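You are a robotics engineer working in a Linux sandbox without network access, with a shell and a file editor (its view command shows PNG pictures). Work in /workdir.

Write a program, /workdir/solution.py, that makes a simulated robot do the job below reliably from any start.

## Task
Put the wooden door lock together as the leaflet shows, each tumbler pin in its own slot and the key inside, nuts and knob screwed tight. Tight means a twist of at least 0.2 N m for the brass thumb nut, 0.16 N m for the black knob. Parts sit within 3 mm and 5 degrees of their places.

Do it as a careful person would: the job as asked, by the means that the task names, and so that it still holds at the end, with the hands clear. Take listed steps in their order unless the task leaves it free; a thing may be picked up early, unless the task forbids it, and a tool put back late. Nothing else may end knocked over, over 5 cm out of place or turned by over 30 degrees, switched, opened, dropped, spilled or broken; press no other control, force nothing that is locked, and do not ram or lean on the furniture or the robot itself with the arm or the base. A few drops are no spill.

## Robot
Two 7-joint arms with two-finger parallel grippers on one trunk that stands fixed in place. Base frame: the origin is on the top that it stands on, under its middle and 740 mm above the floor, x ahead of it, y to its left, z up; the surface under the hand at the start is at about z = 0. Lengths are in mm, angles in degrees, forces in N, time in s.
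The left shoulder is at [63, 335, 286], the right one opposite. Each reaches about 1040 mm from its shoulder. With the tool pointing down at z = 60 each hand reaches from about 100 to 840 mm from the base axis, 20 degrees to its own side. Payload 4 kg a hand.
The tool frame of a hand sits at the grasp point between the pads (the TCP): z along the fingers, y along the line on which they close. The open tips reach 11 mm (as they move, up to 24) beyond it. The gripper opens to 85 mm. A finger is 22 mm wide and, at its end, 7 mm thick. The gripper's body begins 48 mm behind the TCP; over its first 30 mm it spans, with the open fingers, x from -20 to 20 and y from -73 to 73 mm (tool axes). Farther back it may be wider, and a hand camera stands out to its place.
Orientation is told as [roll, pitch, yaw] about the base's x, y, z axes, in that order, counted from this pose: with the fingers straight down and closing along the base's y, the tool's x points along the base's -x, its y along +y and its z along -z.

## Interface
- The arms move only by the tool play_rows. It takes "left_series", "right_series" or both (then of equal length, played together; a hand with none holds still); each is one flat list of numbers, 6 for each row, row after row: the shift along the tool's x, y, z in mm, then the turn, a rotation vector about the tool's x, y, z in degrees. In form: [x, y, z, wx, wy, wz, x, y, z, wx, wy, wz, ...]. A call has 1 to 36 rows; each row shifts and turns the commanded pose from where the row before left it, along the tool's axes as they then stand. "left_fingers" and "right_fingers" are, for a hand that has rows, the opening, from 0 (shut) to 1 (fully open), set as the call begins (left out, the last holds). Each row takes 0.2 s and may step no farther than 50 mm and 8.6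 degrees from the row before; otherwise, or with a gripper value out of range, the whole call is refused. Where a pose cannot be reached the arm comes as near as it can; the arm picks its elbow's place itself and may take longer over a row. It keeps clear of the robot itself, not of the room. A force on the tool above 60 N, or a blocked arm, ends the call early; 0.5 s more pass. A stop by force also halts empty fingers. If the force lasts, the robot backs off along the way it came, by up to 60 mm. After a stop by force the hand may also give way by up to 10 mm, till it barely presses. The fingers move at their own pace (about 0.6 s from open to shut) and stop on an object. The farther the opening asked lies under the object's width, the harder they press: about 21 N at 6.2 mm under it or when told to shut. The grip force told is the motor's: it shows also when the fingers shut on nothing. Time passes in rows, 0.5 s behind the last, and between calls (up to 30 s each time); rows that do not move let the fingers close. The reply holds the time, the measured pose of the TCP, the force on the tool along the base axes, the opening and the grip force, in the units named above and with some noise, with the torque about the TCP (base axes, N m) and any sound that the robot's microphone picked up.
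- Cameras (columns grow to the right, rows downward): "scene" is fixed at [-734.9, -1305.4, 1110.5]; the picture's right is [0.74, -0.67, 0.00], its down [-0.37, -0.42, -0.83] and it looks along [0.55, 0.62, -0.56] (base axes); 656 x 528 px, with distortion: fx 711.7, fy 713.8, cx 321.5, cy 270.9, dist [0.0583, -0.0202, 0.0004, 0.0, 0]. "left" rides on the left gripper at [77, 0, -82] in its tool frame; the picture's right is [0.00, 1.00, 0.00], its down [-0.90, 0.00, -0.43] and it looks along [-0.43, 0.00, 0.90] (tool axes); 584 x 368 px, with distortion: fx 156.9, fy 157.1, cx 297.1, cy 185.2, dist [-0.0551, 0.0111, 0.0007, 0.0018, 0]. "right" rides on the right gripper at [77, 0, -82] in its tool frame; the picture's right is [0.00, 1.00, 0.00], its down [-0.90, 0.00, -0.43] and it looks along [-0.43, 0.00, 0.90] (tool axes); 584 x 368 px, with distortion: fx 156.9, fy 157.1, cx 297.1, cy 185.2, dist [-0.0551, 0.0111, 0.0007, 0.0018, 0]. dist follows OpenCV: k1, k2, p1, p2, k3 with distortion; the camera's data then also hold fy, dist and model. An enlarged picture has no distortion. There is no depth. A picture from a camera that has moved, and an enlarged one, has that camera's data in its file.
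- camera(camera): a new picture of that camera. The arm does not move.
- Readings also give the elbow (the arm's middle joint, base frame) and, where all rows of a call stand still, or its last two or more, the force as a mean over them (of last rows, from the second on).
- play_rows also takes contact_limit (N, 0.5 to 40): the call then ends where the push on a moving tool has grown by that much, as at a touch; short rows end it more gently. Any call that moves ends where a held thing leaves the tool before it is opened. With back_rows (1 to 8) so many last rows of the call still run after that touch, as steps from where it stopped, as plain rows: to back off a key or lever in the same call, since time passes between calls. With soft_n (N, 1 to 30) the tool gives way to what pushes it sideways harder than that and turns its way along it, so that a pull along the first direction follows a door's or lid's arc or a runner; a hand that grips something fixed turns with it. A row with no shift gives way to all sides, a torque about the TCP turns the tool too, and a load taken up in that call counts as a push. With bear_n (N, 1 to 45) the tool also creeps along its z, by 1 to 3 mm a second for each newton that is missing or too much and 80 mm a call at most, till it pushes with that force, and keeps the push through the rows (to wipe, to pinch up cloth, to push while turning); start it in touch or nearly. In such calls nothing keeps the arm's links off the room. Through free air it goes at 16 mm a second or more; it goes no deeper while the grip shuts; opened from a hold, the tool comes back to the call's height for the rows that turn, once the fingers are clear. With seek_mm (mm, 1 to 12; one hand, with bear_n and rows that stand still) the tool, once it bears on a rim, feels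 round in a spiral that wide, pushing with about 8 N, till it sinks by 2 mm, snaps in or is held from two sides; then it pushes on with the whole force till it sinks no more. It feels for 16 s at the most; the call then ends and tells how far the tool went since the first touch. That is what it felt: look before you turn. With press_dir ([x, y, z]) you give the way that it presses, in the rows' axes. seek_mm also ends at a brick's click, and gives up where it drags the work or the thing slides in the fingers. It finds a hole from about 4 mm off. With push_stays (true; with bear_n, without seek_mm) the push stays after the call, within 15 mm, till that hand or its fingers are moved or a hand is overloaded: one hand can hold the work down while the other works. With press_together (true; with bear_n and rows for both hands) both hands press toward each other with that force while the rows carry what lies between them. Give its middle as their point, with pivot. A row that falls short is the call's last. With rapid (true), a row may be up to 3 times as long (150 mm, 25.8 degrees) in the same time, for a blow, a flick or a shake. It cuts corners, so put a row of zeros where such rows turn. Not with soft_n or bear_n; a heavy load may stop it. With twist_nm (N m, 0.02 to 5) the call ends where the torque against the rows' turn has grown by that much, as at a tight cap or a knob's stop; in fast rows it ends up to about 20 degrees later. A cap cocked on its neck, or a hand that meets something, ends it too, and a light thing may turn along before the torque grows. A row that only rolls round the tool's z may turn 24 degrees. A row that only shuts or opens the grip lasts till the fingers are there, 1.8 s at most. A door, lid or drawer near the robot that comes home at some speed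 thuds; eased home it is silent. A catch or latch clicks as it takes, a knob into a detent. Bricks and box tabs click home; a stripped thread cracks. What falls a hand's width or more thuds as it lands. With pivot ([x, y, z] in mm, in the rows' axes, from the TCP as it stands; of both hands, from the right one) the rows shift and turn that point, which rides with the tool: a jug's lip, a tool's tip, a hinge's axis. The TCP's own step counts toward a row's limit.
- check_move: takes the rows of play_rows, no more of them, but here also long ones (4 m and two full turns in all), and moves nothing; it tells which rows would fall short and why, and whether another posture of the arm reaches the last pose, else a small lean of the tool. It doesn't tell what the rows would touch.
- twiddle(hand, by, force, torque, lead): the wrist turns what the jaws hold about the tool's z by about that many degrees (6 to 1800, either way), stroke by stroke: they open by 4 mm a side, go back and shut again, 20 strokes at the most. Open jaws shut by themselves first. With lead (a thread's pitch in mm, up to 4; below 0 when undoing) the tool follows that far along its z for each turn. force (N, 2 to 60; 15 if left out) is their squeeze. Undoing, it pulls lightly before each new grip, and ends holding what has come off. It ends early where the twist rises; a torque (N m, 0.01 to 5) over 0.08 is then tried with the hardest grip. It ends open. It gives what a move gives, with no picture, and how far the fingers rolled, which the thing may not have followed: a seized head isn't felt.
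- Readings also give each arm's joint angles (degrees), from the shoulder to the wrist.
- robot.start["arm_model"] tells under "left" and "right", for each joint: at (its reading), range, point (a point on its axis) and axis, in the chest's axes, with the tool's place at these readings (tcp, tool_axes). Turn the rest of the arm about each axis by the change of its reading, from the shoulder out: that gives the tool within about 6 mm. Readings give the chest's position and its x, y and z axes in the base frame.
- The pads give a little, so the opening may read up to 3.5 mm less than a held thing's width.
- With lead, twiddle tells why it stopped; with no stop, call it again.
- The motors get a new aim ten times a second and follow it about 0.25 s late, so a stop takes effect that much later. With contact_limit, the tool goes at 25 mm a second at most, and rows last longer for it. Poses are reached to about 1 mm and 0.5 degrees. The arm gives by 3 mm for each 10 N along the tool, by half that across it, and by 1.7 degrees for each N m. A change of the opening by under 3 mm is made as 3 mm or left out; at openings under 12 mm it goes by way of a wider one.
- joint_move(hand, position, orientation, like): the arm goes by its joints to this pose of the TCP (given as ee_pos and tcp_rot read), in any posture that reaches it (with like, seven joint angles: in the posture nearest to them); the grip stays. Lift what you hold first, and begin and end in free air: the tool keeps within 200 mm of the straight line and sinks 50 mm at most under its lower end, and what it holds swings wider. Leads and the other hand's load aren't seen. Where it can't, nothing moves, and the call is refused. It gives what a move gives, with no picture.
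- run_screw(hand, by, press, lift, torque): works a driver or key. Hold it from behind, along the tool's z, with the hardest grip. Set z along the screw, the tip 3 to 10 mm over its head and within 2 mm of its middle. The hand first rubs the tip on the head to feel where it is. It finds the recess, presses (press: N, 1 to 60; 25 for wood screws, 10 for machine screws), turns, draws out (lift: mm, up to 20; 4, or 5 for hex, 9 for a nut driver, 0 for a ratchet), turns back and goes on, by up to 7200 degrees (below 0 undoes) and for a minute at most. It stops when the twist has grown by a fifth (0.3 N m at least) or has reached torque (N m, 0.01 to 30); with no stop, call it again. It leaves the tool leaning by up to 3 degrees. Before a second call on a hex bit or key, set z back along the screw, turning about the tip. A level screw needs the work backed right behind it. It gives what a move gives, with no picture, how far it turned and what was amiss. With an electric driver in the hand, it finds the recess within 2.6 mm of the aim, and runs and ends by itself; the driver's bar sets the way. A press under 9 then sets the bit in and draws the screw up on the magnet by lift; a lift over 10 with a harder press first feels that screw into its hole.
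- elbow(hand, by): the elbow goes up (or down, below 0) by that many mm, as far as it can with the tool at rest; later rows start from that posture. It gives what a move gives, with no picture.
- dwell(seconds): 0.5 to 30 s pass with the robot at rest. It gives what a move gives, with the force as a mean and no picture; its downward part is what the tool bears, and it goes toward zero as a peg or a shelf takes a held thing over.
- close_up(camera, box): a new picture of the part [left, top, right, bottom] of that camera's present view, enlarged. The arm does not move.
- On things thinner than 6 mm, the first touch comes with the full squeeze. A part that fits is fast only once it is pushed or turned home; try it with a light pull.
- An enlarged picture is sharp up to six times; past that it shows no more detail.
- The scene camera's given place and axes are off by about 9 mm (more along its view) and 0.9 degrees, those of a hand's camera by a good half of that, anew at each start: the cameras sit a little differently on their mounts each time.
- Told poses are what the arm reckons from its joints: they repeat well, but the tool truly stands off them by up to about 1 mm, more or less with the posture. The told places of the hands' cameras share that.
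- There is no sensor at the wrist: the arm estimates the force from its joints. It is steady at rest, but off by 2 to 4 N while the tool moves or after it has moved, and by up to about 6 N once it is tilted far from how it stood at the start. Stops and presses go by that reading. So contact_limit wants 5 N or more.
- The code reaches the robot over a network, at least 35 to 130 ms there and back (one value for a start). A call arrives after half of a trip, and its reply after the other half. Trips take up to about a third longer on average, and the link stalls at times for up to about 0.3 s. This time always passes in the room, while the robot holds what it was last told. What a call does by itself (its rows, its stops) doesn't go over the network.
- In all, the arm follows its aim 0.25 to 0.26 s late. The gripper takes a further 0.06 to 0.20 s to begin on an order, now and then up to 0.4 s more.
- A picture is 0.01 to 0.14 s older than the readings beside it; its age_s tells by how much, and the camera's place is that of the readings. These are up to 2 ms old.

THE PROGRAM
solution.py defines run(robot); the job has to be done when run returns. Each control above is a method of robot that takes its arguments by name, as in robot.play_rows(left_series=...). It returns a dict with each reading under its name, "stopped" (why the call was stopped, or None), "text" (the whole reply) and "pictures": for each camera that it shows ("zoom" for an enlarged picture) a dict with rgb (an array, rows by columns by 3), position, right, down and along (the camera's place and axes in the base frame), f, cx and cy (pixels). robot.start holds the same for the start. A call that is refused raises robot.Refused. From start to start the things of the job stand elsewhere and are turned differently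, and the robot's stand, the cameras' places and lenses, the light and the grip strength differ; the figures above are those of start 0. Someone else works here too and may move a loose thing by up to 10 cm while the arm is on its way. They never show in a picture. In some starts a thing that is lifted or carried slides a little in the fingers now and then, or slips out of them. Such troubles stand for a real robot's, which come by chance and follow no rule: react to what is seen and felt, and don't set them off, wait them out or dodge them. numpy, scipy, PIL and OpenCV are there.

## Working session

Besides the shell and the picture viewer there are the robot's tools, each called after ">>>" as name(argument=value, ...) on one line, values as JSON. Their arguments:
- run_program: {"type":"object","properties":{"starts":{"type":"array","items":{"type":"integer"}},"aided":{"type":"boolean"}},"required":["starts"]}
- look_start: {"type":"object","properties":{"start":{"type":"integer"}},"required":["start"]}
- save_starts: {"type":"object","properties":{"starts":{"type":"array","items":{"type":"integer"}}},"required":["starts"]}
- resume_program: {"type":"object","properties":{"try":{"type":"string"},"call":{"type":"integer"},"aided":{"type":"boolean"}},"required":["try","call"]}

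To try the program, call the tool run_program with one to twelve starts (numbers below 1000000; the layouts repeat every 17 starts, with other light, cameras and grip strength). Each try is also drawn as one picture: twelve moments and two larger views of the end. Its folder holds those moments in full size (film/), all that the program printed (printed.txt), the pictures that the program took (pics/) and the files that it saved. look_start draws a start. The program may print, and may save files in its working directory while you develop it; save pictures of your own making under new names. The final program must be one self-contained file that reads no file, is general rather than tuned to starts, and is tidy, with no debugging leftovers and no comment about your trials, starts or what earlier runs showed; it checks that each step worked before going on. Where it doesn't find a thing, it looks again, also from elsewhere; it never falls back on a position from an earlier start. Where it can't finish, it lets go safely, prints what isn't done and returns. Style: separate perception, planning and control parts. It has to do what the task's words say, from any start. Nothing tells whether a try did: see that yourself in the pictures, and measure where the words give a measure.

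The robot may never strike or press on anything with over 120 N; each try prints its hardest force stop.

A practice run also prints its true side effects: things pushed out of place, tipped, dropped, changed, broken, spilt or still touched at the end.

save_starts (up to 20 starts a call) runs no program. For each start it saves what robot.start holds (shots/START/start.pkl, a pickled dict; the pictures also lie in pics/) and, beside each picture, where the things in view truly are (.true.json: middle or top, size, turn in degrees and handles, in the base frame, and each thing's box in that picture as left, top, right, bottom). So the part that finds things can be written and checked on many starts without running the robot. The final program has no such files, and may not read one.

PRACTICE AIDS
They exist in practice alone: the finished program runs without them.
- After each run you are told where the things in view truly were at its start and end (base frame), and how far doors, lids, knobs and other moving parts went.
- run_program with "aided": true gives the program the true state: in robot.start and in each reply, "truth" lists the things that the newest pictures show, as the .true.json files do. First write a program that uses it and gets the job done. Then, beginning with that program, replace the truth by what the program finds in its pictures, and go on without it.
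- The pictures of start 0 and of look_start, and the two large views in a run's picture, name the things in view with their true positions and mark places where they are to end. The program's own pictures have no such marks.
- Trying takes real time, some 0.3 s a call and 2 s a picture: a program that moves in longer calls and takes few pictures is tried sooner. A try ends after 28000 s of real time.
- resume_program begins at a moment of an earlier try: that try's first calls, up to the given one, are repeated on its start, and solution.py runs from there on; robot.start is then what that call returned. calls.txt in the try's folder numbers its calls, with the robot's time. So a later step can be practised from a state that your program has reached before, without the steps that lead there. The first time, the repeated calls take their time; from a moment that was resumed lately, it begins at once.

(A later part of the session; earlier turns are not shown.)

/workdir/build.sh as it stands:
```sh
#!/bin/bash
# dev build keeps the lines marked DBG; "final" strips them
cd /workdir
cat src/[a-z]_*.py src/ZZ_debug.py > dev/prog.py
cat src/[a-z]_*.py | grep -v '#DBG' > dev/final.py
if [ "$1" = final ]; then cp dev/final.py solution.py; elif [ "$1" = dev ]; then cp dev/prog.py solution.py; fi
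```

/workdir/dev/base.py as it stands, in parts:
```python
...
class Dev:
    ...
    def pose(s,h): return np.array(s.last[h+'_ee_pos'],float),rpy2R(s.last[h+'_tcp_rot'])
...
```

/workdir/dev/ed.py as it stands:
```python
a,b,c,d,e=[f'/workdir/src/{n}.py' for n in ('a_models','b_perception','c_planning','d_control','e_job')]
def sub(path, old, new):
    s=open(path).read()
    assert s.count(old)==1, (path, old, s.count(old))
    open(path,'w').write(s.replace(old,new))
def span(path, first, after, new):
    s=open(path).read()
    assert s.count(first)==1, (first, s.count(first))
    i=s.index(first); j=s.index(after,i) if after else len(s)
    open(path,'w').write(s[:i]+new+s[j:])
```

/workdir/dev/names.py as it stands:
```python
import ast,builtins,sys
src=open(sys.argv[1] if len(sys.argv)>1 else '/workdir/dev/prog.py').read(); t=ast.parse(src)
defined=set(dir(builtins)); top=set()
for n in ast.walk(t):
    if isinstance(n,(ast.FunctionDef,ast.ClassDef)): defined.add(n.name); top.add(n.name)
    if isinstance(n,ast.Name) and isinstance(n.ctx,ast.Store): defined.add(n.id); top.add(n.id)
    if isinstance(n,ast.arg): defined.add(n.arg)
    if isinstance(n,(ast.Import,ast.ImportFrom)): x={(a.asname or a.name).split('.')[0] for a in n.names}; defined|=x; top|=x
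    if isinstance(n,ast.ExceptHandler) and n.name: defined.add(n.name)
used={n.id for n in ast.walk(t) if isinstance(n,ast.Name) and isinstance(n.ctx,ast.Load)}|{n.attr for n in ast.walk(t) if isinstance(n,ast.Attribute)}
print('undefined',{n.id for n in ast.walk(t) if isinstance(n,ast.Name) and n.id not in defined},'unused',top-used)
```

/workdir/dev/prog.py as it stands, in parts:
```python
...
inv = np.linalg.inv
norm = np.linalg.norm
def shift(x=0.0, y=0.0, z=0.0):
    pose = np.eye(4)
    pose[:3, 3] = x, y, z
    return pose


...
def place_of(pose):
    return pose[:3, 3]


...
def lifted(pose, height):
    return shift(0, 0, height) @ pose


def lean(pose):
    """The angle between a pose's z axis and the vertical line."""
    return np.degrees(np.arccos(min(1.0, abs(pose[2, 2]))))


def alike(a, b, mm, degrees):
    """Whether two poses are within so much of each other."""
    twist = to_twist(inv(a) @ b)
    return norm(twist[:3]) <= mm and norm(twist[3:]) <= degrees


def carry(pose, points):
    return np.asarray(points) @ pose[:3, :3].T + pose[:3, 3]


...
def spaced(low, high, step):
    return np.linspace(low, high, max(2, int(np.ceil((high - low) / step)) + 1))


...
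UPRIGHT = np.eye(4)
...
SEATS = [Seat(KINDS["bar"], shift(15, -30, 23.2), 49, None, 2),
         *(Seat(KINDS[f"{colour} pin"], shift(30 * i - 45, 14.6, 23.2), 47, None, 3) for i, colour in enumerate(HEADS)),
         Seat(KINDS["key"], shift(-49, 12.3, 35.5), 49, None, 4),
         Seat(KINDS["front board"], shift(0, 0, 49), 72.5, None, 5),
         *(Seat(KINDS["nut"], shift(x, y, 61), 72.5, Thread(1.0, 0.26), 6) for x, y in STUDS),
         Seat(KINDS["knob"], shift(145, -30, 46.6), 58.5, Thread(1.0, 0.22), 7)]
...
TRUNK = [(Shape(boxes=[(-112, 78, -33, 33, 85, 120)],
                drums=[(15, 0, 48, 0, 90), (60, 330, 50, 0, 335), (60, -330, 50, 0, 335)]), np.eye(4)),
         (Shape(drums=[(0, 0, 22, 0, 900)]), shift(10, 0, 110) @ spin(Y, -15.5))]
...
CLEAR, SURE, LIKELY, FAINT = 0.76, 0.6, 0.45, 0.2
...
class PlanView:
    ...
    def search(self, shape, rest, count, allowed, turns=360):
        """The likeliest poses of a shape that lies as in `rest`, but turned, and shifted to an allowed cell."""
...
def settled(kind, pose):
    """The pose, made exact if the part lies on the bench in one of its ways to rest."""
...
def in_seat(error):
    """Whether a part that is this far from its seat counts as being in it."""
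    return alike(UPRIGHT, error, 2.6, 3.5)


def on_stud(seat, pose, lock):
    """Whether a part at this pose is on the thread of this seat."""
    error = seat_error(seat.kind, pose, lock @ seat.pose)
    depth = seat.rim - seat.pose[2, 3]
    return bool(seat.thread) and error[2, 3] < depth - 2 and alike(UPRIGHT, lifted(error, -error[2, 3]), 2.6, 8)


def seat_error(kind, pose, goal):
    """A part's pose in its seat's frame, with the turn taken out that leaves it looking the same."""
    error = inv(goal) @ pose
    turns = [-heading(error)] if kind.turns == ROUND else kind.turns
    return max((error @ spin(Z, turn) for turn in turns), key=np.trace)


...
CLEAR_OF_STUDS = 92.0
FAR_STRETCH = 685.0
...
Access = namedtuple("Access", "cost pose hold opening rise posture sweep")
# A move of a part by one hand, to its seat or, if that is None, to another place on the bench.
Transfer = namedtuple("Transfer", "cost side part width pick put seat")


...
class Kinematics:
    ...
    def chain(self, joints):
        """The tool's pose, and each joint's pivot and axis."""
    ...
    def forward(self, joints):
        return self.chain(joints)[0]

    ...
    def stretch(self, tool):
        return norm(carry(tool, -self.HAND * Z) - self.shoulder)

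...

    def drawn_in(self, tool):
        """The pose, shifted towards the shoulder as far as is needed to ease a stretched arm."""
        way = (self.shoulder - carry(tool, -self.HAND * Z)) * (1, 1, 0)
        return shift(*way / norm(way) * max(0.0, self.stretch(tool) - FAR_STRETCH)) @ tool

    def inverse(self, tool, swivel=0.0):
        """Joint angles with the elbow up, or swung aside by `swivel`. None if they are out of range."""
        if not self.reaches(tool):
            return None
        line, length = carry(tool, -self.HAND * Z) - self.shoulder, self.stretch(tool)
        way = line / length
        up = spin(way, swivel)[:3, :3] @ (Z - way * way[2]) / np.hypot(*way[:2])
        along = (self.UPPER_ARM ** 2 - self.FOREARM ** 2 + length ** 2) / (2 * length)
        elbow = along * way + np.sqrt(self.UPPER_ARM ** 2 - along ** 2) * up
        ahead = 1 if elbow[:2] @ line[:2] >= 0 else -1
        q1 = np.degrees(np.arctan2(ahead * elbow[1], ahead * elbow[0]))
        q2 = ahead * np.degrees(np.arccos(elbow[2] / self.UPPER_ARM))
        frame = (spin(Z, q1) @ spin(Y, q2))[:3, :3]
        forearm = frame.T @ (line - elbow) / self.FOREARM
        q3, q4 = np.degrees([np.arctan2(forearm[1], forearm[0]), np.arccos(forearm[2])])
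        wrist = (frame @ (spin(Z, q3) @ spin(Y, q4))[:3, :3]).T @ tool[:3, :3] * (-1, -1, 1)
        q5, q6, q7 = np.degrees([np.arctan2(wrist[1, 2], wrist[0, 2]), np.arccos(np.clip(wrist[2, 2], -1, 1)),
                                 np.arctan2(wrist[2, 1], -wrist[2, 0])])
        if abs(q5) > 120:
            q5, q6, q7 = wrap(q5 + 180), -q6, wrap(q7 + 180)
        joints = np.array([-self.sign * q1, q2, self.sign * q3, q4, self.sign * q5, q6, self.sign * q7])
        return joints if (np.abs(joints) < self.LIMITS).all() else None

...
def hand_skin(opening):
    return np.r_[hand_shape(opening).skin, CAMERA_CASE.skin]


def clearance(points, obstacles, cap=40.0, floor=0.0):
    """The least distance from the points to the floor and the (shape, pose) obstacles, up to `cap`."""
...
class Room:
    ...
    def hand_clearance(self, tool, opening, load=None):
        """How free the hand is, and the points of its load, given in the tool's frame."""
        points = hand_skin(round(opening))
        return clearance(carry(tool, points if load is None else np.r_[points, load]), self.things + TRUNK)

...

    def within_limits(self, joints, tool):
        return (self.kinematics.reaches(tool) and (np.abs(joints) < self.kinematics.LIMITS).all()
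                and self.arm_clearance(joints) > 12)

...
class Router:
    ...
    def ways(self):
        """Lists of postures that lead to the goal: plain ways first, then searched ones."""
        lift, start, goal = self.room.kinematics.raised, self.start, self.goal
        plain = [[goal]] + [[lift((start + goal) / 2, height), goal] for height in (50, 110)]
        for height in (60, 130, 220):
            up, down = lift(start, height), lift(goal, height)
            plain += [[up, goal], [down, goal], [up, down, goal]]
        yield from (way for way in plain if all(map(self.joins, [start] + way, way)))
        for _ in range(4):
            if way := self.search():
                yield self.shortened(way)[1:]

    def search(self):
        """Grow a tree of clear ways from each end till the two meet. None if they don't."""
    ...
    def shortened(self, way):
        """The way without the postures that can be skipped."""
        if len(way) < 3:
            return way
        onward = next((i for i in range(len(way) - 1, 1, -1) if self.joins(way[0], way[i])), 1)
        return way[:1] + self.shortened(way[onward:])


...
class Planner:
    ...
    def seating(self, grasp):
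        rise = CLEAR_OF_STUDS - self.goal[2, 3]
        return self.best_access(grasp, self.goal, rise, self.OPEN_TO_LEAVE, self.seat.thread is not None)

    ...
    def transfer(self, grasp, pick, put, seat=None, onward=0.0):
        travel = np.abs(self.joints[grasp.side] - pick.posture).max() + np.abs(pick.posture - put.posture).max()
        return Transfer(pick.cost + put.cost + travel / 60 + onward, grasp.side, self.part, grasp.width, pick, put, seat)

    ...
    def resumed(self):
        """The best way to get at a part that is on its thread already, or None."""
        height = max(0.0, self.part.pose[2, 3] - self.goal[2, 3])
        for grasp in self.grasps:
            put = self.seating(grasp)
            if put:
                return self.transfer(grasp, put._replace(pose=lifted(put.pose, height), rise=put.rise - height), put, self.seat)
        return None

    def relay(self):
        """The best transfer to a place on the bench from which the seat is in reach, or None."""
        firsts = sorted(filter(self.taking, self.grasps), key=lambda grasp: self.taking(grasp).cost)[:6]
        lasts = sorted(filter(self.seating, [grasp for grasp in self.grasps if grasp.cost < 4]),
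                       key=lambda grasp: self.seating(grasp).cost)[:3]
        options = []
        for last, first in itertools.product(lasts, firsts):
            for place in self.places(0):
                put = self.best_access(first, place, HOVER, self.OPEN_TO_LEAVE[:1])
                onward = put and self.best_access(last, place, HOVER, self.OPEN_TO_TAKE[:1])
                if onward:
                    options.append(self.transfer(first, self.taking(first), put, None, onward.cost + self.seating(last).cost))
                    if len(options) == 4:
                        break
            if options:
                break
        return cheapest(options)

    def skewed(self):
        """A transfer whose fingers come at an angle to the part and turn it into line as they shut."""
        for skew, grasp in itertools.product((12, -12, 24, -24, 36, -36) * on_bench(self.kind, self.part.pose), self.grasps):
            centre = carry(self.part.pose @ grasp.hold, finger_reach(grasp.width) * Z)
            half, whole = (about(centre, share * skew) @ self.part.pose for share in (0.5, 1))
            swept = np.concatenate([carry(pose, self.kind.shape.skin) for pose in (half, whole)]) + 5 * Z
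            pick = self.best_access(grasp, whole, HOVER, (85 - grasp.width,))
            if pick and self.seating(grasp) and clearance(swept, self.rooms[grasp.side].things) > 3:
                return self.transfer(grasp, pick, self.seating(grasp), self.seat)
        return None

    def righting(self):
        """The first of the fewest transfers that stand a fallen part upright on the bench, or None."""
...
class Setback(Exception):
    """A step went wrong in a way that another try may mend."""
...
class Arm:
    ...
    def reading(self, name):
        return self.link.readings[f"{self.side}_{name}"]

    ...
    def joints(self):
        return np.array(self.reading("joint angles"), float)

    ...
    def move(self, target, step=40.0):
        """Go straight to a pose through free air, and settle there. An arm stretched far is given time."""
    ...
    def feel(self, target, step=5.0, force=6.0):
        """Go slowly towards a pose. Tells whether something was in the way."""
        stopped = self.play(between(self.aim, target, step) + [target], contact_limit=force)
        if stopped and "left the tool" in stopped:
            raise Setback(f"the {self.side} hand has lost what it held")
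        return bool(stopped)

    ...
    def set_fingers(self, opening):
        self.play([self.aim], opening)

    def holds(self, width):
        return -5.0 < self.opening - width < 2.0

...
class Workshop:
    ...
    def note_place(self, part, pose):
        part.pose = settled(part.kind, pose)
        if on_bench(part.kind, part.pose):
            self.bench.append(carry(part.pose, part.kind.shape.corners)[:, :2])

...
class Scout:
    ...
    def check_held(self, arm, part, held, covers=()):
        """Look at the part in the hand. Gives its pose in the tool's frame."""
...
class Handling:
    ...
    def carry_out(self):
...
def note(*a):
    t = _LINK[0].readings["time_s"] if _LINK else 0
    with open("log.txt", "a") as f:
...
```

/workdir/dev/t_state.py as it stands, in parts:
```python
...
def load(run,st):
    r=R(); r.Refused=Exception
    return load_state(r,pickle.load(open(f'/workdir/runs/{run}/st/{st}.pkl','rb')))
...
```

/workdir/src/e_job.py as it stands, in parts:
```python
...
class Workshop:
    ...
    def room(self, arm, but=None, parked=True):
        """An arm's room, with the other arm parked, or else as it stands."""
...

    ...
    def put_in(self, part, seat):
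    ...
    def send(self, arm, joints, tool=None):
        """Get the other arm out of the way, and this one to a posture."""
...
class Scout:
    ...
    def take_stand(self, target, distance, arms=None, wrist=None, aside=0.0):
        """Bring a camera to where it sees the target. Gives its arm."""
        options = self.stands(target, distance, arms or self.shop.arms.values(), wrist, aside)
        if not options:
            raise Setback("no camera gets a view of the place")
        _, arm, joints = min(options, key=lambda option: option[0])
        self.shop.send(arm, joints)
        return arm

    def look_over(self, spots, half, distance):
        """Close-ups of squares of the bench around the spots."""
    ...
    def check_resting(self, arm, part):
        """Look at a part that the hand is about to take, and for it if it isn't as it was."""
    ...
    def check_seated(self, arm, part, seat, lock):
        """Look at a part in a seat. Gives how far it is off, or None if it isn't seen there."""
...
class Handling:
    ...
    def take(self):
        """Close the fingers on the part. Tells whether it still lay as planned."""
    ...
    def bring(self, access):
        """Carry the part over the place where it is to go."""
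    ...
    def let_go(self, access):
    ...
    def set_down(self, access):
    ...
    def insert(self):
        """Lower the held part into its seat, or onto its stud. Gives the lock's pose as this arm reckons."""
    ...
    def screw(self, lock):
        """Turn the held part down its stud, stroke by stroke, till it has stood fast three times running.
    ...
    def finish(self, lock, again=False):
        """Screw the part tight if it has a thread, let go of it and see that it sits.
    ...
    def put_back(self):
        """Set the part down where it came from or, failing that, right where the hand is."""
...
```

```bash
cd /workdir; sed -n 301,600p src/e_job.py
```

```text
                error = self.check_seated(arm, part, part.seat, lock)
                doubtful += [part] * (error is None or not in_seat(error))
        for part in doubtful:
            seat, part.seat = part.seat, None
            self.hunt(part, place_of(part.pose), reach=60, distance=230)
            if part.pose is None or in_seat(seat_error(part.kind, part.pose, shop.lock @ seat.pose)):
                shop.put_in(part, seat)


class Handling:
    """One transfer of a part, from the hand's coming to its leaving."""

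    def __init__(self, shop, scout, transfer):
        self.shop, self.scout, self.transfer = shop, scout, transfer
        self.arm, self.part, self.seat = shop.arms[transfer.side], transfer.part, transfer.seat
        self.held = None
        self.opening = transfer.pick.opening

    def carry_out(self):
        if not self.take():
            return
        if self.seat and on_stud(self.seat, self.part.pose, self.shop.lock):
            return self.finish(self.shop.lock, again=True)
        self.lift()
        self.bring(self.transfer.put)
        if self.seat:
            self.finish(self.insert())
        else:
            self.set_down(self.transfer.put)

    def take(self):
        """Close the fingers on the part. Tells whether it still lay as planned."""
        arm, part, pick = self.arm, self.part, self.transfer.pick
        on_part = inv(part.pose) @ pick.pose @ pick.hold
        planned = part.pose @ on_part
        self.shop.send(arm, pick.posture, lifted(planned, pick.rise))
        arm.set_fingers(pick.opening)
        self.scout.check_resting(arm, part)
        tool = part.pose @ self.unturned(on_part, planned)
        if not alike(tool, planned, 6, 6):
            return False
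        arm.move(lifted(tool, min(36, pick.rise)))
        if arm.feel(tool):
            raise Setback(f"the fingers met something on their way to the {part.kind.name}")
        picture = arm.picture(surroundings(part.kind.shape, part.pose))
        seen = sight_loose(part.kind, part.pose, picture, self.shop.covers(part))
        note("below", part.kind.name, show(inv(part.pose) @ seen.pose), seen.support)  #DBG
        keep("resting", [picture], kind=part.kind.name, guess=part.pose, pose=seen.pose)  #DBG
        if seen.support < LIKELY or not alike(seen.pose, part.pose, 4, 5):
            raise Setback(f"the {part.kind.name} has been moved")
        arm.set_fingers(0)
        note("gripped", arm.opening, arm.reading("gripper_force"))  #DBG
        if not arm.holds(self.transfer.width):
            raise Setback(f"the fingers didn't close on the {part.kind.name}")
        return True

    def unturned(self, on_part, planned):
        """The tool's pose on the part, for the turn of the part that is nearest to the plan."""
        turns = range(0, 360, 2) if self.part.kind.turns == ROUND else self.part.kind.turns
        return max((spin(Z, turn) @ on_part for turn in turns), key=lambda pose: np.trace(
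            (inv(planned) @ self.part.pose @ pose)[:3, :3]))

    def lift(self):
        arm, pick = self.arm, self.transfer.pick
        self.held, self.part.pose = inv(pick.hold), None
        arm.move(arm.kinematics.drawn_in(lifted(arm.aim, pick.rise)), 20)
        self.held = self.scout.check_held(arm, self.part, self.held)

    def bring(self, access):
        """Carry the part over the place where it is to go."""
        hover = lifted(access.pose @ inv(self.held), access.rise)
        self.shop.travel(self.arm, access.posture, hover, carry(self.held, self.part.kind.shape.skin))

    def let_go(self, access):
        arm, self.held, self.opening = self.arm, None, access.opening
        arm.move(lifted(arm.aim, max(0.0, arm.tool[2, 3] - arm.aim[2, 3])))
        arm.set_fingers(access.opening)
        arm.move(lifted(arm.aim, 14), 5)
        arm.move(lifted(arm.aim, access.rise - 14), 20)

    def set_down(self, access):
        arm = self.arm
        self.held = self.scout.check_held(arm, self.part, self.held)
        tool = access.pose @ inv(self.held)
        if arm.feel(lifted(tool, 5)) and arm.tool[2, 3] > tool[2, 3] + 7:
            raise Setback(f"something is in the way of the {self.part.kind.name}")
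        arm.feel(lifted(tool, -2), 1.5)
        self.let_go(access)
        bottom = carry(access.pose, self.part.kind.shape.skin)[:, 2].min()
        self.shop.note_place(self.part, lifted(access.pose, -bottom * (bottom < 6)))
        self.scout.check_resting(arm, self.part)

    def insert(self):
        """Lower the held part into its seat, or onto its stud. Gives the lock's pose as this arm reckons."""
        arm, part, seat, scout = self.arm, self.part, self.seat, self.scout
        local = inv(self.shop.lock) @ self.transfer.put.pose
        depth = seat.rim - local[2, 3]

        def error():
            return inv(lock @ local) @ arm.tool @ self.held

        def is_in():
            return error()[2, 3] < (depth - 2.5 if seat.thread else 1.5) and lean(error()) < 3

        for nudge in ((0, 0), (0, 0), (0.6, 0.6), (-0.6, -0.6), (0.6, -0.6), (-0.6, 0.6)):
            for height in (depth + 4, depth + 3):
                self.held = scout.check_held(arm, part, self.held)
                point = place_of(arm.tool) * (1, 1, 0) + seat.rim * Z
                lock = scout.check_lock(arm, point, [(part.kind.shape, arm.tool @ self.held)])
                tool = lock @ shift(*nudge) @ local @ inv(self.held)
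                note("off", show(error()))  #DBG
                arm.move(lifted(tool, height), 15)
            touched = arm.feel(lifted(tool, 4), 2.5) or arm.feel(lifted(tool, -2), 1.5)
            note("down", touched, show(error()), arm.reading("wrist_force"))  #DBG
            if seat.thread and touched and not is_in():
                arm.seek()
            self.held = scout.check_held(arm, part, self.held, self.shop.bodies())
            note("seated", show(error()))  #DBG
            if is_in():
                return lock
            arm.move(lifted(arm.aim, depth + 12 - error()[2, 3]), 10)
        raise Setback(f"the {part.kind.name} doesn't go in")

    def screw(self, lock):
        """Turn the held part down its stud, stroke by stroke, till it has stood fast three times running.

        A last stroke goes on to half as much twist again, or till the fingers slip."""
        arm, thread, put = self.arm, self.seat.thread, self.transfer.put
        self.part.pose = self.part.pose if self.held is None else arm.tool @ self.held
        self.held, self.opening = None, put.opening
        point = np.r_[self.part.pose[:2, 3], (lock @ self.seat.pose)[2, 3]]
        midway = shift(*point) @ spin(Z, heading(put.pose)) @ put.hold
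        (back, forth), height = put.sweep, self.part.pose[2, 3] - point[2]
        angle, stops = 0.0, 0
        while stops < 3 and height > -3 * thread.pitch:
            sink = np.clip(height, 0, thread.pitch * (forth - angle) / 360)
            turned, stopped = arm.turn(point, forth - angle, sink, twist_nm=thread.twist)
            angle, height = angle + turned, height - thread.pitch * max(turned, 20) / 360
            stops = 1 + stops * (turned < 50) if stopped and "torque" in stopped else 0
            note("stroke", round(turned), 0, height, stops)  #DBG
            arm.set_fingers(put.opening)
            arm.home_in(lifted(about(point, -angle) @ midway, max(height, 0)))
            arm.turn(point, -back - angle)
            angle = -back
            arm.set_fingers(0)
            if not arm.holds(self.transfer.width):
                raise Setback(f"the {self.part.kind.name} is off its stud")
        arm.turn(point, back + min(forth, 24), twist_nm=1.5 * thread.twist)
        note("stroke", round(back + heading(midway @ inv(arm.tool))), 0, height, 9)  #DBG

    def finish(self, lock, again=False):
        """Screw the part tight if it has a thread, let go of it and see that it sits.

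        A screwed part that seems to stand a little high is left to be turned again, but only once."""
        part, seat = self.part, self.seat
        if seat.thread:
            self.screw(lock)
        self.let_go(self.transfer.put)
        part.pose = self.shop.lock @ seat.pose
        error = self.scout.check_seated(self.arm, part, seat, lock)
        if error is None or not (seat.thread or in_seat(error)):
            raise Setback(f"the {part.kind.name} doesn't sit")
        if in_seat(error) and (again or not seat.thread or error[2, 3] < 1.2):
            self.shop.put_in(part, seat)
        else:
            part.pose = lifted(part.pose, error[2, 3])

    def back_out(self):
        """After a setback: put down what is still held, get the hand clear, and look for the part."""
        arm, part = self.arm, self.part
        if self.held is not None:
            arm.set_fingers(0)
            if arm.holds(self.transfer.width):
                self.put_back()
        place = place_of(arm.tool if part.pose is None else part.pose)
        arm.set_fingers(max(self.opening, arm.opening))
        arm.move(arm.kinematics.drawn_in(lifted(arm.aim, max(15.0, 125 - arm.aim[2, 3]))), 15)
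        arm.set_fingers(85)
        self.scout.hunt(part, place)

    def put_back(self):
        """Set the part down where it came from or, failing that, right where the hand is."""
        arm, pick = self.arm, self.transfer.pick
        try:
            bottom = carry(arm.aim @ self.held, self.part.kind.shape.skin)[:, 2].min()
            arm.move(lifted(arm.aim, np.clip(CLEAR_OF_STUDS - bottom, 1, 60)), 15)
            self.bring(pick)
        except Setback:
            pass
        if arm.holds(self.transfer.width):
            bottom = carry(arm.aim @ self.held, self.part.kind.shape.skin)[:, 2].min()
            arm.feel(lifted(arm.aim, -bottom - 2))
        self.held = None


class Job:
    """The leaflet's steps, one after another."""

    TRIES = 14
    REVIEWED_STEPS = (3, 4)

    def __init__(self, robot):
        self.shop = Workshop(robot)
        self.scout = Scout(self.shop)

    def empty_seats(self):
        return [seat for seat in SEATS if not any(part.seat is seat for part in self.shop.parts)]

    def planner(self, part, seat):
        shop = self.shop
        return Planner({side: shop.room(arm, part) for side, arm in shop.arms.items()},
                       {side: arm.joints for side, arm in shop.arms.items()}, part, seat, shop.lock, shop.free_places)

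    def plan(self, seat):
        """The next transfer towards filling a seat, or None if a part turns out to be in it."""
        shop = self.shop
        later = [part for part in shop.parts if part.seat and part.seat.step > seat.step]
        if later:
            part = max(later, key=lambda part: part.seat.step)
            planners, ways, part.seat = [self.planner(part, part.seat)], [Planner.relay], None
        else:
            parts = self.scout.find(seat)
            for part in parts:
                if not seat.thread and in_seat(seat_error(part.kind, part.pose, shop.lock @ seat.pose)):
                    return shop.put_in(part, seat)
            threaded = [part for part in parts if on_stud(seat, part.pose, shop.lock)]
            planners = [self.planner(part, seat) for part in threaded or parts]
            ways = [Planner.resumed] if threaded else [Planner.direct, Planner.relay, Planner.righting, Planner.skewed]
        transfer = next(filter(None, (cheapest(map(way, planners)) for way in ways)), None)
        if transfer is None:
            raise Setback(f"no hand gets at the {planners[0].kind.name}")
        return transfer

    def advance(self, seat):
        transfer = self.plan(seat)
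        if transfer:
            note("PLAN", transfer.part.kind.name, transfer.side, "relay" * (transfer.seat is None), "tilt", lean(transfer.pick.pose @ transfer.pick.hold), lean(transfer.put.pose @ transfer.put.hold), transfer.cost, transfer.pick.opening, transfer.put.opening, transfer.put.sweep)  #DBG
            handling = Handling(self.shop, self.scout, transfer)
            try:
                handling.carry_out()
            except Setback as setback:
                note("SETBACK", setback, show(handling.arm.tool), handling.arm.opening)  #DBG
                print(f"Trying again: {setback}.")
                save_state(self.shop, handling)  #DBG
                handling.back_out()

    def prepare(self):
        self.scout.get_bearings()
        for arm in self.shop.arms.values():
            self.scout.calibrate(arm)
        self.scout.survey(first=True)

    def assemble(self):
        tries = Counter()
        while seats := self.empty_seats():
            seat = seats[0]
            tries[id(seat)] += 1
            if tries[id(seat)] > self.TRIES:
                raise Setback(f"the {seat.kind.name} won't go in its place")
            save_state(self.shop)  #DBG
            try:
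                self.advance(seat)
                if seat.step in self.REVIEWED_STEPS and all(other.step > seat.step for other in self.empty_seats()):
                    self.scout.review()
            except Setback as setback:
                note("SETBACK outer", setback)  #DBG
                print(f"Trying again: {setback}.")

    def withdraw(self):
        """Get both hands clear of the work."""
        for arm in self.shop.parks:
            with contextlib.suppress(Setback):
                self.shop.park(arm)


def run(robot):
    job = Job(robot)
    try:
        job.prepare()
        job.assemble()
        print("The lock is together.")
    except Setback as setback:
        note("FAILED", setback)  #DBG
        print(f"Given up: {setback}. Not in place: {', '.join(seat.kind.name for seat in job.empty_seats())}.")
    job.withdraw()
```

```bash
cd /workdir; cat dev/t_black.py; echo ------; cat dev/t_black2.py; echo ------; cat dev/t_state.py; echo -----; cat dev/t_find.py; ls runs | tail -30; ls runs/*/k/*stock* | wc -l; du -sh runs; df -h . | tail -1
```

```text
from common import *
run=sys.argv[1]; pose=shift(*map(float,sys.argv[2:4]))@spin(Z,float(sys.argv[4])); kind=KINDS[sys.argv[5]]
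ims=[]
for f in sorted(glob.glob(f'/workdir/runs/{run}/k/*stock.pkl')):
    d=pickle.load(open(f,'rb')); P=[unpack(p) for p in d['pictures']]
    for i,p in enumerate(P):
        if p.shows(carry(pose,kind.shape.core),TRUNK).mean()>0.5:
            s=fit(kind.shape,pose,[p],RESTING,(4,2,1,0.6)); c=p.project(carry(pose,[kind.shape.middle]))[0].astype(int)
            print(f[-13:],i,'scale %.2f'%p.scale(place_of(pose)),'sup %.2f'%s.support,c)
            im=cv2.getRectSubPix(p.rgb,(146,122),tuple(map(float,c))); ims.append(cv2.resize(im,None,fx=2,fy=2,interpolation=cv2.INTER_CUBIC))
save(ims,4)
------
from common import *
run=sys.argv[1]; pose=shift(*map(float,sys.argv[2:4]))@spin(Z,float(sys.argv[4])); kind=KINDS[sys.argv[5]]
ims=[]
for f in sorted(glob.glob(f'/workdir/runs/{run}/k/*stock.pkl')):
    d=pickle.load(open(f,'rb')); P=[unpack(p) for p in d['pictures']]
    covers=[(LOCK,d['lock']),(LEAFLET,d['leaflet'])]+TRUNK
    plan=PlanView(P,d['lock'],(-720,-300),(470,400),2.0,covers)
    c=((carry(inv(d['lock']),place_of(pose))[:2]-plan.low)/2).round().astype(int)
    e,col,shown=plan.layer(12.0)
    print('colour',col[c[0],c[1]],'misfit',tint_misfit(col[c[0],c[1]],kind.tint),'allowed share',(shown&(tint_misfit(col,kind.tint)<1.3)).mean())
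    allowed=cv2.dilate((shown&(tint_misfit(col,kind.tint)<1.3)).astype(np.uint8),np.ones((3,3)))>0
    t0=time.time(); G=plan.search(kind.shape,UPRIGHT,60,allowed); print('ranks',[(i,round(wrap(heading(g)-heading(pose)))) for i,g in enumerate(G) if norm(place_of(g)-place_of(pose))<15],len(G),round(time.time()-t0,1))
    im=np.clip(np.abs(e)*400,0,255).astype(np.uint8); im=cv2.cvtColor(im,cv2.COLOR_GRAY2RGB)
    for i,g in enumerate(G[:30]):
        q=((carry(inv(d['lock']),place_of(g))[:2]-plan.low)/2).astype(int); cv2.circle(im,(q[1],q[0]),3,(255,0,0) if i<8 else (0,160,255),-1)
    cv2.circle(im,(c[1],c[0]),24,(0,255,0),1); ims.append(im)
save(ims[:3],3)
------
from t_plan import *
def load(run,st):
    r=R(); r.Refused=Exception
    return load_state(r,pickle.load(open(f'/workdir/runs/{run}/st/{st}.pkl','rb')))
if __name__=='__main__':
    job,_=load('021_start40','0563'); shop=job.shop
    true=shift(481,308)@spin(Z,1)@shift(0,-96,0)@LEAFLET_LEAN
    print('leaflet',show(inv(true)@shop.leaflet))
    T=job.plan(job.empty_seats()[0]); arm=shop.arms[T.side]; K=arm.kinematics
    print(describe(T),T.pick.posture,T.put.posture,show(T.pick.pose@T.pick.hold))
    def report(start,way,opening,load):
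        for a,b in zip([start]+way,way):
            print('leg',a,b)
            for j in np.linspace(a,b,9):
                tool=K.forward(j); body=K.body(j); d=LEAFLET.distance(carry(inv(true),body[:-3]))
                print('  ',place_of(tool).round(),'hand',round(LEAFLET.distance(carry(inv(true)@tool,hand_skin(opening))).min()),'link',d.argmin(),round(d.min()-46))
    w=next(Router(shop.room(arm,parked=False),arm.joints,T.pick.posture,36).ways()); report(arm.joints,w,36,None)
    T.part.pose=None
    w=next(Router(shop.room(arm,parked=False),T.pick.posture,T.put.posture,26).ways()); report(T.pick.posture,w,26,None)
-----
from common import *
NM={'notched sliding bar':'bar','toothed wooden key':'key','lock front board':'front board','brass thumb nut':'nut','black knob':'knob',**{c+' tumbler pin':c+' pin' for c in PINS}}
for f in sorted(glob.glob('/workdir/runs/01[5-9]_*/k/001_stock.pkl'))[int(sys.argv[1])::2]:
    st=int(f.split('start')[1].split('/')[0]); d=pickle.load(open(f,'rb')); P=[unpack(p) for p in d['pictures']]
    t0=time.time()
    lock=d['lock']; wall=[(LEAFLET,d['leaflet'])]
    plan=PlanView(P,lock,d['low'],d['high'],2.0,[(LOCK,lock)]+wall+TRUNK)
    others=[(LOCK,lock)]; out=[]
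    T=[t for t in truth(st) if t['name'] in NM]
    for kind in KINDS.values():
        for _ in range(4 if kind.name=='nut' else 1):
            fs=find_parts(kind,plan,others,kind.rests[:1],6); s=fs[0]
            c=carry(s.pose,kind.shape.middle); err=min([norm(c[:2]-t['centre'][:2]) for t in T if NM[t['name']]==kind.name] or [-1])
            nxt=[x.support for x in fs if norm(place_of(x.pose)-place_of(s.pose))>20]
            out.append(f"{kind.name[:6]} {s.support:.2f}/{max(nxt,default=0):.2f} e{err:.0f}"); others.append((kind.shape,s.pose))
    print(st,' | '.join(out),round(time.time()-t0))
013_start26
013_start27
013_start28
013_start31
013_start32
014_start0
014_start1
014_start9
015_start0
015_start1
015_start12
015_start3
015_start7
015_start9
016_start1
017_start34
017_start35
017_start36
017_start38
017_start44
017_start46
018_start34
019_start34
020_start34
021_start35
021_start36
021_start38
021_start40
021_start44
021_start50
33
2.8G	runs
/dev/vda        252G  4.2G   77G   6% /
```

```bash
cd /workdir; for s in 35 40; do echo == $s; grep -n -A14 "PLAN front board" runs/021_start$s/log.txt | grep -v kept | cut -c1-170 | head -32; done; cat dev/common.py
```

```text
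== 35
198:  313.7 #209 PLAN front board left  tilt 55.0 55.0 28.05 85 36 None
199-  321.0 #212 resting front board [-1.26 0.49 -0.30 | 0.06 0.03 -0.30] 0.88
201-  324.4 #215 below front board [-0.21 -0.13 -0.07 | 0.07 0.11 -0.04] 0.81
203-  325.8 #216 gripped 28.0 26.7
204-  325.8 #216 SETBACK the fingers didn't close on the front board [922.30 -66.10 44.60 | 135.29 -51.63 71.29] 28.0
206-  333.7 #225 lead front board [934.54 -77.07 -0.14 | -0.30 -0.26 136.94] 0.63 -> [934.98 -77.37 -0.57 | -0.34 -0.42 136.97] 0.85 0.85
208-  333.7 #225 HUNT front board [934.98 -77.37 -0.57 | -0.34 -0.42 136.97] 0.85
209:  333.7 #225 PLAN front board left  tilt 55.0 55.0 28.2 46 36 None
210-  342.1 #228 resting front board [0.47 -0.39 -0.08 | 0.31 -0.01 -0.60] 0.87
212-  345.4 #231 below front board [0.49 0.47 0.40 | -0.12 0.09 0.55] 0.76
214-  346.7 #232 gripped 25.9 27.0
215-  348.2 #234 held front board [0.26 -0.22 -0.13 | 0.00 0.14 -0.16] 0.83 25.9
217-  348.2 #234   way 3
218-  350.0 #235   REFUSED [ 14.4  55.4 -12.2  43.3 -42.4  38.6  65.2] [  51.96   14.03    0.05  110.79  107.66   72.11 -149.61] it found no way there; nothing moved
219-  363.3 #238 held front board [-0.02 0.04 -0.15 | 0.06 0.06 -0.02] 0.81 25.9
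221-  363.3 #239 lockfit [0.00 0.00 -0.00 | 0.00 -0.00 -0.00] 0.0
223-  363.3 #239 off [0.47 0.54 43.07 | -0.06 -0.00 0.11]
== 40
208:  344.6 #223 PLAN front board left  tilt 55.0 55.0 28.73 85 36 None
209-  355.2 #227 resting front board [-0.81 -0.97 -0.07 | 0.06 0.01 -0.03] 0.79
211-  359.0 #230 below front board [0.24 0.23 0.03 | 0.12 0.21 -0.02] 0.84
213-  360.6 #231 gripped 27.6 43.1
214-  362.3 #233 held front board [-8.34 0.65 0.45 | -0.15 3.22 0.19] 0.31 26.4
216-  362.3 #233 SETBACK the front board can't be made out in the hand [884.70 -36.30 105.80 | 128.46 -61.07 66.91] 26.4
217-  370.3 #237   play left stopped in row 14 (left hand): the force on the tool changed by as much as was asked; the commanded pose now lies on the row's line, as far a
219-  379.2 #246 lead front board [917.57 -54.16 0.34 | -0.25 -0.23 125.88] 0.77 -> [917.68 -54.33 0.35 | -0.25 -0.24 125.97] 0.68 0.68
221-  379.2 #247 lead front board [1055.44 -3.73 -0.04 | 0.01 0.06 89.78] 0.21 -> [1054.90 -4.69 0.32 | 0.08 0.03 89.94] 0.32 0.21
--
234:  414.2 #261 PLAN front board left  tilt 55.0 55.0 30.72 46 36 None
235-  429.7 #264 resting front board [-0.18 -0.70 -0.03 | 0.24 -0.01 -0.30] 0.9
237-  433.5 #267 below front board [0.26 0.69 0.30 | -0.06 0.05 0.36] 0.75
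239-  435.7 #268 gripped 26.0 42.3
240-  437.5 #270 held front board [0.45 -0.12 -0.22 | 0.13 0.01 0.02] 0.85 26.0
242-  437.5 #270   way 3
243-  439.6 #271   REFUSED [ 10.8  53.9  -7.8  42.6 -54.7  52.7  82.6] [  51.83   13.87    0.    111.18  108.56   72.33 -150.53] it found no way there; nothing moved
244-  439.6 #271   way 3
245-  441.4 #272   REFUSED [ 10.7  43.1  -8.1  42.6 -54.6  63.6  82.5] [  51.83   26.02    0.    111.18  108.56   60.17 -150.53] it found no way there; nothing moved
246-  457.1 #275 held front board [0.12 0.15 -0.17 | 0.09 -0.05 0.06] 0.85 26.0
248-  457.1 #276 lockfit [0.00 -0.00 -0.00 | 0.00 -0.00 -0.00] 0.0
import sys,pickle,time,json,glob; sys.path.insert(0,'/workdir/dev')
from prog import *
def truth(s):
    T={}
    for c in ['scene','left','right']:
        for t in json.load(open(f'/workdir/shots/{s%17}/pics/000_{c}.true.json'))['things']: T[(t['name'],tuple(t['centre']))]=t
    return list(T.values())
SH={'notched sliding bar':BAR,'toothed wooden key':KEY,'lock front board':BOARD,'brass thumb nut':NUT,'black knob':KNOB,**{c+' tumbler pin':PINS[c] for c in PINS}}
def tpose(t): return shift(*t['centre'][:2])@spin(Z,t['yaw'])
def surveys():
    for f in sorted(glob.glob('/workdir/runs/012*/survey.pkl')+glob.glob('/workdir/runs/*/k/*survey.pkl')):
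        s=int(f.split('start')[1].split('/')[0]); d=pickle.load(open(f,'rb'))
        yield s,d,[unpack(p) for p in d['pictures']]
def overlay(p,items,k=1):
    im=cv2.resize(p.rgb,None,fx=k,fy=k,interpolation=cv2.INTER_CUBIC) if k!=1 else p.rgb.copy()
    for shape,pose,col in items:
        P,_=shape.edges_from(carry(inv(pose),place_of(p.eye))); P=carry(pose,P); P=P[p.shows(P)]
        for q in p.project(P): cv2.circle(im,tuple(np.round((q*k+(k-1)/2)*16).astype(int).tolist()),10,col,-1,cv2.LINE_AA,4)
    return im
def save(ims,cols,name='a'):
    h=max(i.shape[0] for i in ims); w=max(i.shape[1] for i in ims)
    M=np.zeros((h*((len(ims)+cols-1)//cols),w*cols,3),np.uint8)
    for i,im in enumerate(ims): M[(i//cols)*h:(i//cols)*h+im.shape[0],(i%cols)*w:(i%cols)*w+im.shape[1]]=im
    cv2.imwrite(f'/workdir/pics/{name}.png',M[...,::-1])
```

```bash
cd /workdir; cat > /tmp/e1.py <<'EOF'
import sys; sys.path.insert(0,'/workdir/dev')
from ed import *
# 1. drawn_in with a check of the room
span(c,'    def drawn_in(self, tool):','    def inverse(','''    def overreach(self, tool):
        """The level shift towards the shoulder that would ease a stretched arm."""
        way = (self.shoulder - carry(tool, -self.HAND * Z)) * (1, 1, 0)
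        return way / norm(way) * max(0.0, self.stretch(tool) - FAR_STRETCH)

''')
sub(c,'''    def within_limits(self, joints, tool):''','''    def way_up(self, tool, rise, opening, load=None):
        """The pose to which the hand rises by up to so much. A stretched arm is drawn in as far as there is room."""
        def gaps(step):
            return np.array([self.hand_clearance(shift(*k * step) @ tool, opening, load) for k in spaced(0, 1, 0.125)])

        while rise > 15 and clearance(carry(lifted(tool, rise), hand_skin(round(opening))), TRUNK) < 5:
            rise -= 5
        inward, needed = self.kinematics.overreach(lifted(tool, rise)), np.minimum(gaps(rise * Z), 12) - 0.3
        share = next(share for share in (1, 0.6, 0.3, 0) if (gaps(rise * Z + share * inward) > needed).all())
        return shift(*rise * Z + share * inward) @ tool

    def within_limits(self, joints, tool):''')
sub(e,'''        arm.move(arm.kinematics.drawn_in(lifted(arm.aim, pick.rise)), 20)
''','''        self.rise(pick.rise)
''')
sub(e,'''    def lift(self):
''','''    def load(self):
        """Points of the held part in the tool's frame, or None."""
        return None if self.held is None else carry(self.held, self.part.kind.shape.skin)

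    def rise(self, height):
        arm = self.arm
        arm.move(self.shop.room(arm, self.part).way_up(arm.aim, height, arm.opening, self.load()), 20)

    def lift(self):
''')
sub(e,'''hover, carry(self.held, self.part.kind.shape.skin))''','''hover, self.load())''')
sub(e,'''        arm.move(arm.kinematics.drawn_in(lifted(arm.aim, max(15.0, 125 - arm.aim[2, 3]))), 15)
        arm.set_fingers(85)
''','''        self.rise(max(15.0, 125 - arm.aim[2, 3]))
''')
span(e,'    def put_back(self):','\n\nclass Job','''    def put_back(self):
        """Set the part down where it came from or, failing that, right where the hand is."""
        arm = self.arm
        with contextlib.suppress(Setback):
            self.rise(np.clip(CLEAR_OF_STUDS - carry(arm.aim, self.load())[:, 2].min(), 1, 60))
            self.bring(self.transfer.pick)
        if arm.holds(self.transfer.width):
            arm.feel(lifted(arm.aim, -carry(arm.aim, self.load())[:, 2].min() - 2))
        self.held = None
''')
sub(e,'''        self.shop.send(arm, joints)
        return arm
''','''        self.shop.send(arm, joints)
        arm.open_wide()
        return arm
''')
sub(e,'''            self.shop.send(arm, joints)
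            view = View''','''            self.shop.send(arm, joints)
            arm.open_wide()
            view = View''')
sub(d,'''    def holds(self, width):''','''    def open_wide(self):
        if self.opening < 80:
            self.set_fingers(85)

    def holds(self, width):''')
# 2. screwed parts
sub(b,'''alike(UPRIGHT, lifted(error, -error[2, 3]), 2.6, 8)''','''alike(UPRIGHT, lifted(error, -error[2, 3]), 8, 12)''')
sub(e,'''        if seen.support < LIKELY or not alike(seen.pose, part.pose, 4, 5):
            raise Setback(f"the {part.kind.name} has been moved")
        arm.set_fingers(0)
        note("gripped", arm.opening, arm.reading("gripper_force"))  #DBG
        if not arm.holds(self.transfer.width):
            raise Setback(f"the fingers didn't close on the {part.kind.name}")
        return True
''','''        if seen.support < LIKELY or not alike(UPRIGHT, seat_error(part.kind, seen.pose, part.pose), 4, 5):
            raise Setback(f"the {part.kind.name} has been moved")
        arm.set_fingers(0)
        note("gripped", arm.opening, arm.reading("gripper_force"))  #DBG
        return True

    def leave_squared(self):
        """Let go of a part that the fingers have only turned into line, and see how it lies."""
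        self.part.pose = self.transfer.pick.pose
        self.let_go(self.transfer.pick)
        self.scout.check_resting(self.arm, self.part)
''')
sub(e,'''        if not self.take():
            return
''','''        if not self.take():
            return None
        if self.transfer.put is None:
            return self.leave_squared()
        if not self.arm.holds(self.transfer.width):
            raise Setback(f"the fingers didn't close on the {self.part.kind.name}")
''')
sub(e,'''        if self.seat:
            self.finish(self.insert())
        else:
            self.set_down(self.transfer.put)
''','''        return self.finish(self.insert()) if self.seat else self.set_down(self.transfer.put)
''')
sub(e,'''        self.part.pose = self.part.pose if self.held is None else arm.tool @ self.held
        self.held, self.opening = None, put.opening
        point = np.r_[self.part.pose[:2, 3], (lock @ self.seat.pose)[2, 3]]
''','''        self.held, self.opening = None, put.opening
        point = place_of(lock @ self.seat.pose)
''')
span(e,'''        part, seat = self.part, self.seat
        if seat.thread:
            self.screw(lock)''','    def back_out','''        part, seat = self.part, self.seat
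        if seat.thread:
            part.pose = part.pose if self.held is None else self.arm.tool @ self.held
            lock = shift(*(place_of(part.pose) - place_of(lock @ seat.pose))[:2]) @ lock
            self.screw(lock)
        self.let_go(self.transfer.put)
        part.pose = lock @ seat.pose
        error = self.scout.check_seated(self.arm, part, seat, lock)
        if error is None or not (seat.thread or in_seat(error)):
            raise Setback(f"the {part.kind.name} doesn't sit")
        if seat.thread and error[2, 3] > (2.6 if again else 1.2):
            part.pose = lifted(part.pose, error[2, 3])
        else:
            self.shop.put_in(part, seat)

''')
# 3. squaring up
sub(c,'''                return self.transfer(grasp, pick, self.seating(grasp), self.seat)
        return None

    def righting''','''                return Transfer(pick.cost, grasp.side, self.part, grasp.width, pick, None, None)
        return None

    def righting''')
sub(c,'''# A move of a part by one hand, to its seat or, if that is None, to another place on the bench.
''','''# A move of a part by one hand, to its seat or, if that is None, to another place on the bench.
# With no `put`, the part is only turned where it lies.
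''')
sub(e,'''lean(transfer.put.pose @ transfer.put.hold), transfer.cost, transfer.pick.opening, transfer.put.opening, transfer.put.sweep)''','''transfer.put and (round(lean(transfer.put.pose @ transfer.put.hold)), transfer.put.opening, transfer.put.sweep), transfer.cost, transfer.pick.opening)''')
# 4. legs
sub(c,'''        yield from (way for way in plain if all(map(self.joins, [start] + way, way)))
        for _ in range(4):
            if way := self.search():
                yield self.shortened(way)[1:]
''','''        plain = (way for way in plain if all(map(self.joins, [start] + way, way)))
        searched = (self.shortened(way)[1:] for _ in range(4) if (way := self.search()))
        for way in itertools.chain(plain, searched):
            yield [stop for a, b in zip([start] + way, way) for stop in self.divided(a, b)]

    def divided(self, a, b):
        """The stops from a to b, such that the tool neither strays nor sinks too far for one move by the joints."""
        places = np.array([place_of(self.room.kinematics.forward(joints)) for joints in np.linspace(a, b, 9)])
        chord = np.linspace(places[0], places[-1], 9)
        if norm(places - chord, axis=1).max() < 150 and places[:, 2].min() > chord[:, 2].min() - 35:
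            return [b]
        return self.divided(a, (a + b) / 2) + self.divided((a + b) / 2, b)
''')
EOF
python3 /tmp/e1.py && ./build.sh && python3 dev/names.py; grep -n "def take(self" -A3 src/e_job.py; cat dev/t_plan.py | head -60
```

```text
undefined set() unused {'run', 'time', '__getattr__', 'load_state', '_'}
334:    def take(self):
335-        """Close the fingers on the part. Tells whether it still lay as planned."""
336-        arm, part, pick = self.arm, self.part, self.transfer.pick
337-        on_part = inv(part.pose) @ pick.pose @ pick.hold
from common import *
import prog
prog.note=lambda *a:None
NAME={'notched sliding bar':'bar','toothed wooden key':'key','lock front board':'front board','brass thumb nut':'nut','black knob':'knob',**{c+' tumbler pin':c+' pin' for c in PINS}}
LOCKS={0:(345,-240,-90),7:(345,-240,-90),11:(345,-240,-90),15:(345,260,-90),16:(296,-140,-90),4:(490,-5,0),1:(590,-5,0),5:(590,-5,0),6:(590,-5,0),8:(590,-5,0),13:(345,-190,-90)}
class R: pass
def make(s):
    r=R(); r.start=pickle.load(open(f'/workdir/shots/{s}/start.pkl','rb')); job=Job(r); shop=job.shop
    x,y,a=LOCKS.get(s,(345,-140,-90)); shop.lock=shift(x,y)@spin(Z,a)
    for t in truth(s):
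        if t['name']=='lock leaflet' and norm(np.array(t['centre'][:2])-(x,y))<420: shop.leaflet=tpose(t)@shift(0,-96,0)@LEAFLET_LEAN
        if t['name'] in NAME:
            p=next(p for p in shop.parts if p.kind.name==NAME[t['name']] and p.pose is None); shop.note_place(p,tpose(t))
    for arm in shop.arms.values():
        shop.parks[arm]=shop.room(arm,parked=False).parking(carry(shop.lock,LOCK.corners))
    for arm in shop.arms.values():
        shop.link.readings[arm.side+'_joint angles']=shop.parks[arm]
    return job
def describe(T):
    skew=abs(wrap(2*(heading(T.pick.pose)-heading(T.part.pose))))/2 if T.part.kind.turns!=ROUND else 0
    tilt=lean(T.pick.pose@T.pick.hold)
    return f"{T.part.kind.name[:3]}:{T.side[0]}"+(f"t{tilt:.0f}" if tilt>1 else '')+(f"SKEW{skew:.0f}" if skew>1 else '')+('>' if T.seat is None else '')+(f"{sum(T.put.sweep)}" if T.put.sweep else '')+(f"(o{T.pick.opening-T.width:.0f})" if T.pick.opening-T.width<19 else '')+(f"(r{T.put.opening-T.width:.0f})" if T.put.opening-T.width<9 else '')
if __name__=='__main__':
  for s in map(int,sys.argv[1:]):
    job=make(s); out=[]; t0=time.time()
    for seat in SEATS:
        for k in range(3):
            try: T=job.plan(seat)
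            except Setback as e: out.append(f'!!{e}'); break
            except Exception as e: out.append(f'!!{type(e).__name__}'); break
            out.append(describe(T))
            T.part.pose=T.put.pose
            if T.seat: T.part.seat=seat; break
    print(s,f'{time.time()-t0:.0f}s',' '.join(out),flush=True)
```

```bash
cd /workdir; cat > /tmp/e2.py <<'EOF'
import sys; sys.path.insert(0,'/workdir/dev')
from ed import *
span(e,'    def carry_out(self):','    def take(self):','''    def carry_out(self):
        if not self.take():
            return
        if self.transfer.put is None:
            self.leave_squared()
        elif not self.arm.holds(self.transfer.width):
            raise Setback(f"the fingers didn't close on the {self.part.kind.name}")
        elif self.seat is None:
            self.carry_over()
            self.set_down(self.transfer.put)
        elif on_stud(self.seat, self.part.pose, self.shop.lock):
            self.finish(self.shop.lock, again=True)
        else:
            self.carry_over()
            self.finish(self.insert())

''')
span(e,'    def lift(self):','    def bring(self','''    def carry_over(self):
        arm, pick = self.arm, self.transfer.pick
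        self.held, self.part.pose = inv(pick.hold), None
        self.rise(pick.rise)
        self.held = self.scout.check_held(arm, self.part, self.held)
        self.bring(self.transfer.put)

''')
sub(e,'''        part.pose = settled(part.kind, pose)
''','''        threaded = any(on_stud(seat, pose, self.lock) for seat in SEATS if seat.kind is part.kind)
        part.pose = shift(*place_of(pose)) if threaded else settled(part.kind, pose)
''')
span(c,'''        height = max(0.0, self.part.pose[2, 3] - self.goal[2, 3])''','    def relay(self)','''        x, y, height = np.maximum(place_of(self.part.pose) - place_of(self.goal), (-np.inf, -np.inf, 0))
        for grasp in filter(self.seating, self.grasps):
            put = self.seating(grasp)
            pick = put._replace(pose=shift(x, y, height) @ put.pose, rise=put.rise - height)
            return self.transfer(grasp, pick, put, self.seat)
        return None

''')
sub('/workdir/dev/t_plan.py','''(f"{sum(T.put.sweep)}" if T.put.sweep else '')''','''('' if T.put is None else f"{sum(T.put.sweep)}" if T.put.sweep else '')''')
sub('/workdir/dev/t_plan.py','''if T.put.opening-T.width<9''','''if T.put and T.put.opening-T.width<9''')
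sub('/workdir/dev/t_plan.py','''T.part.pose=T.put.pose''','''T.part.pose=(T.put or T.pick).pose''')
EOF
python3 /tmp/e2.py && ./build.sh && python3 dev/names.py; cd dev; python3 t_plan.py 1 6 & python3 t_plan.py 4 10; wait
```

```text
undefined set() unused {'__getattr__', '_', 'time', 'load_state', 'run'}
1 44s bar:r red:lt25(r6) cre:lt12(r4) bla:l(r4) yel:l(r4) key:l fro:lt55SKEW24> fro:lt55 nut:l240 nut:r240 nut:l240 nut:rt12240 kno:rt12132
4 61s bar:r red:lt55(o9) cre:lt12> cre:l(r4) bla:l(r4) yel:l(r4) key:r fro:rt25 nut:l240 nut:r240 nut:l240 nut:lt12240 kno:l240
6 41s bar:r red:l(r6) cre:l(r4) bla:l(r4) yel:r(r4) key:r>(o14) key:r fro:lt55SKEW24> fro:lt55 nut:l240 nut:rt12240 nut:l240 nut:l240 kno:rt12132
10 43s bar:l red:r(r6) cre:l(r4) bla:lt25> bla:l(r4) yel:l(r4) key:l fro:lt25 nut:l240 nut:r240 nut:r240 nut:r240 kno:l240
```

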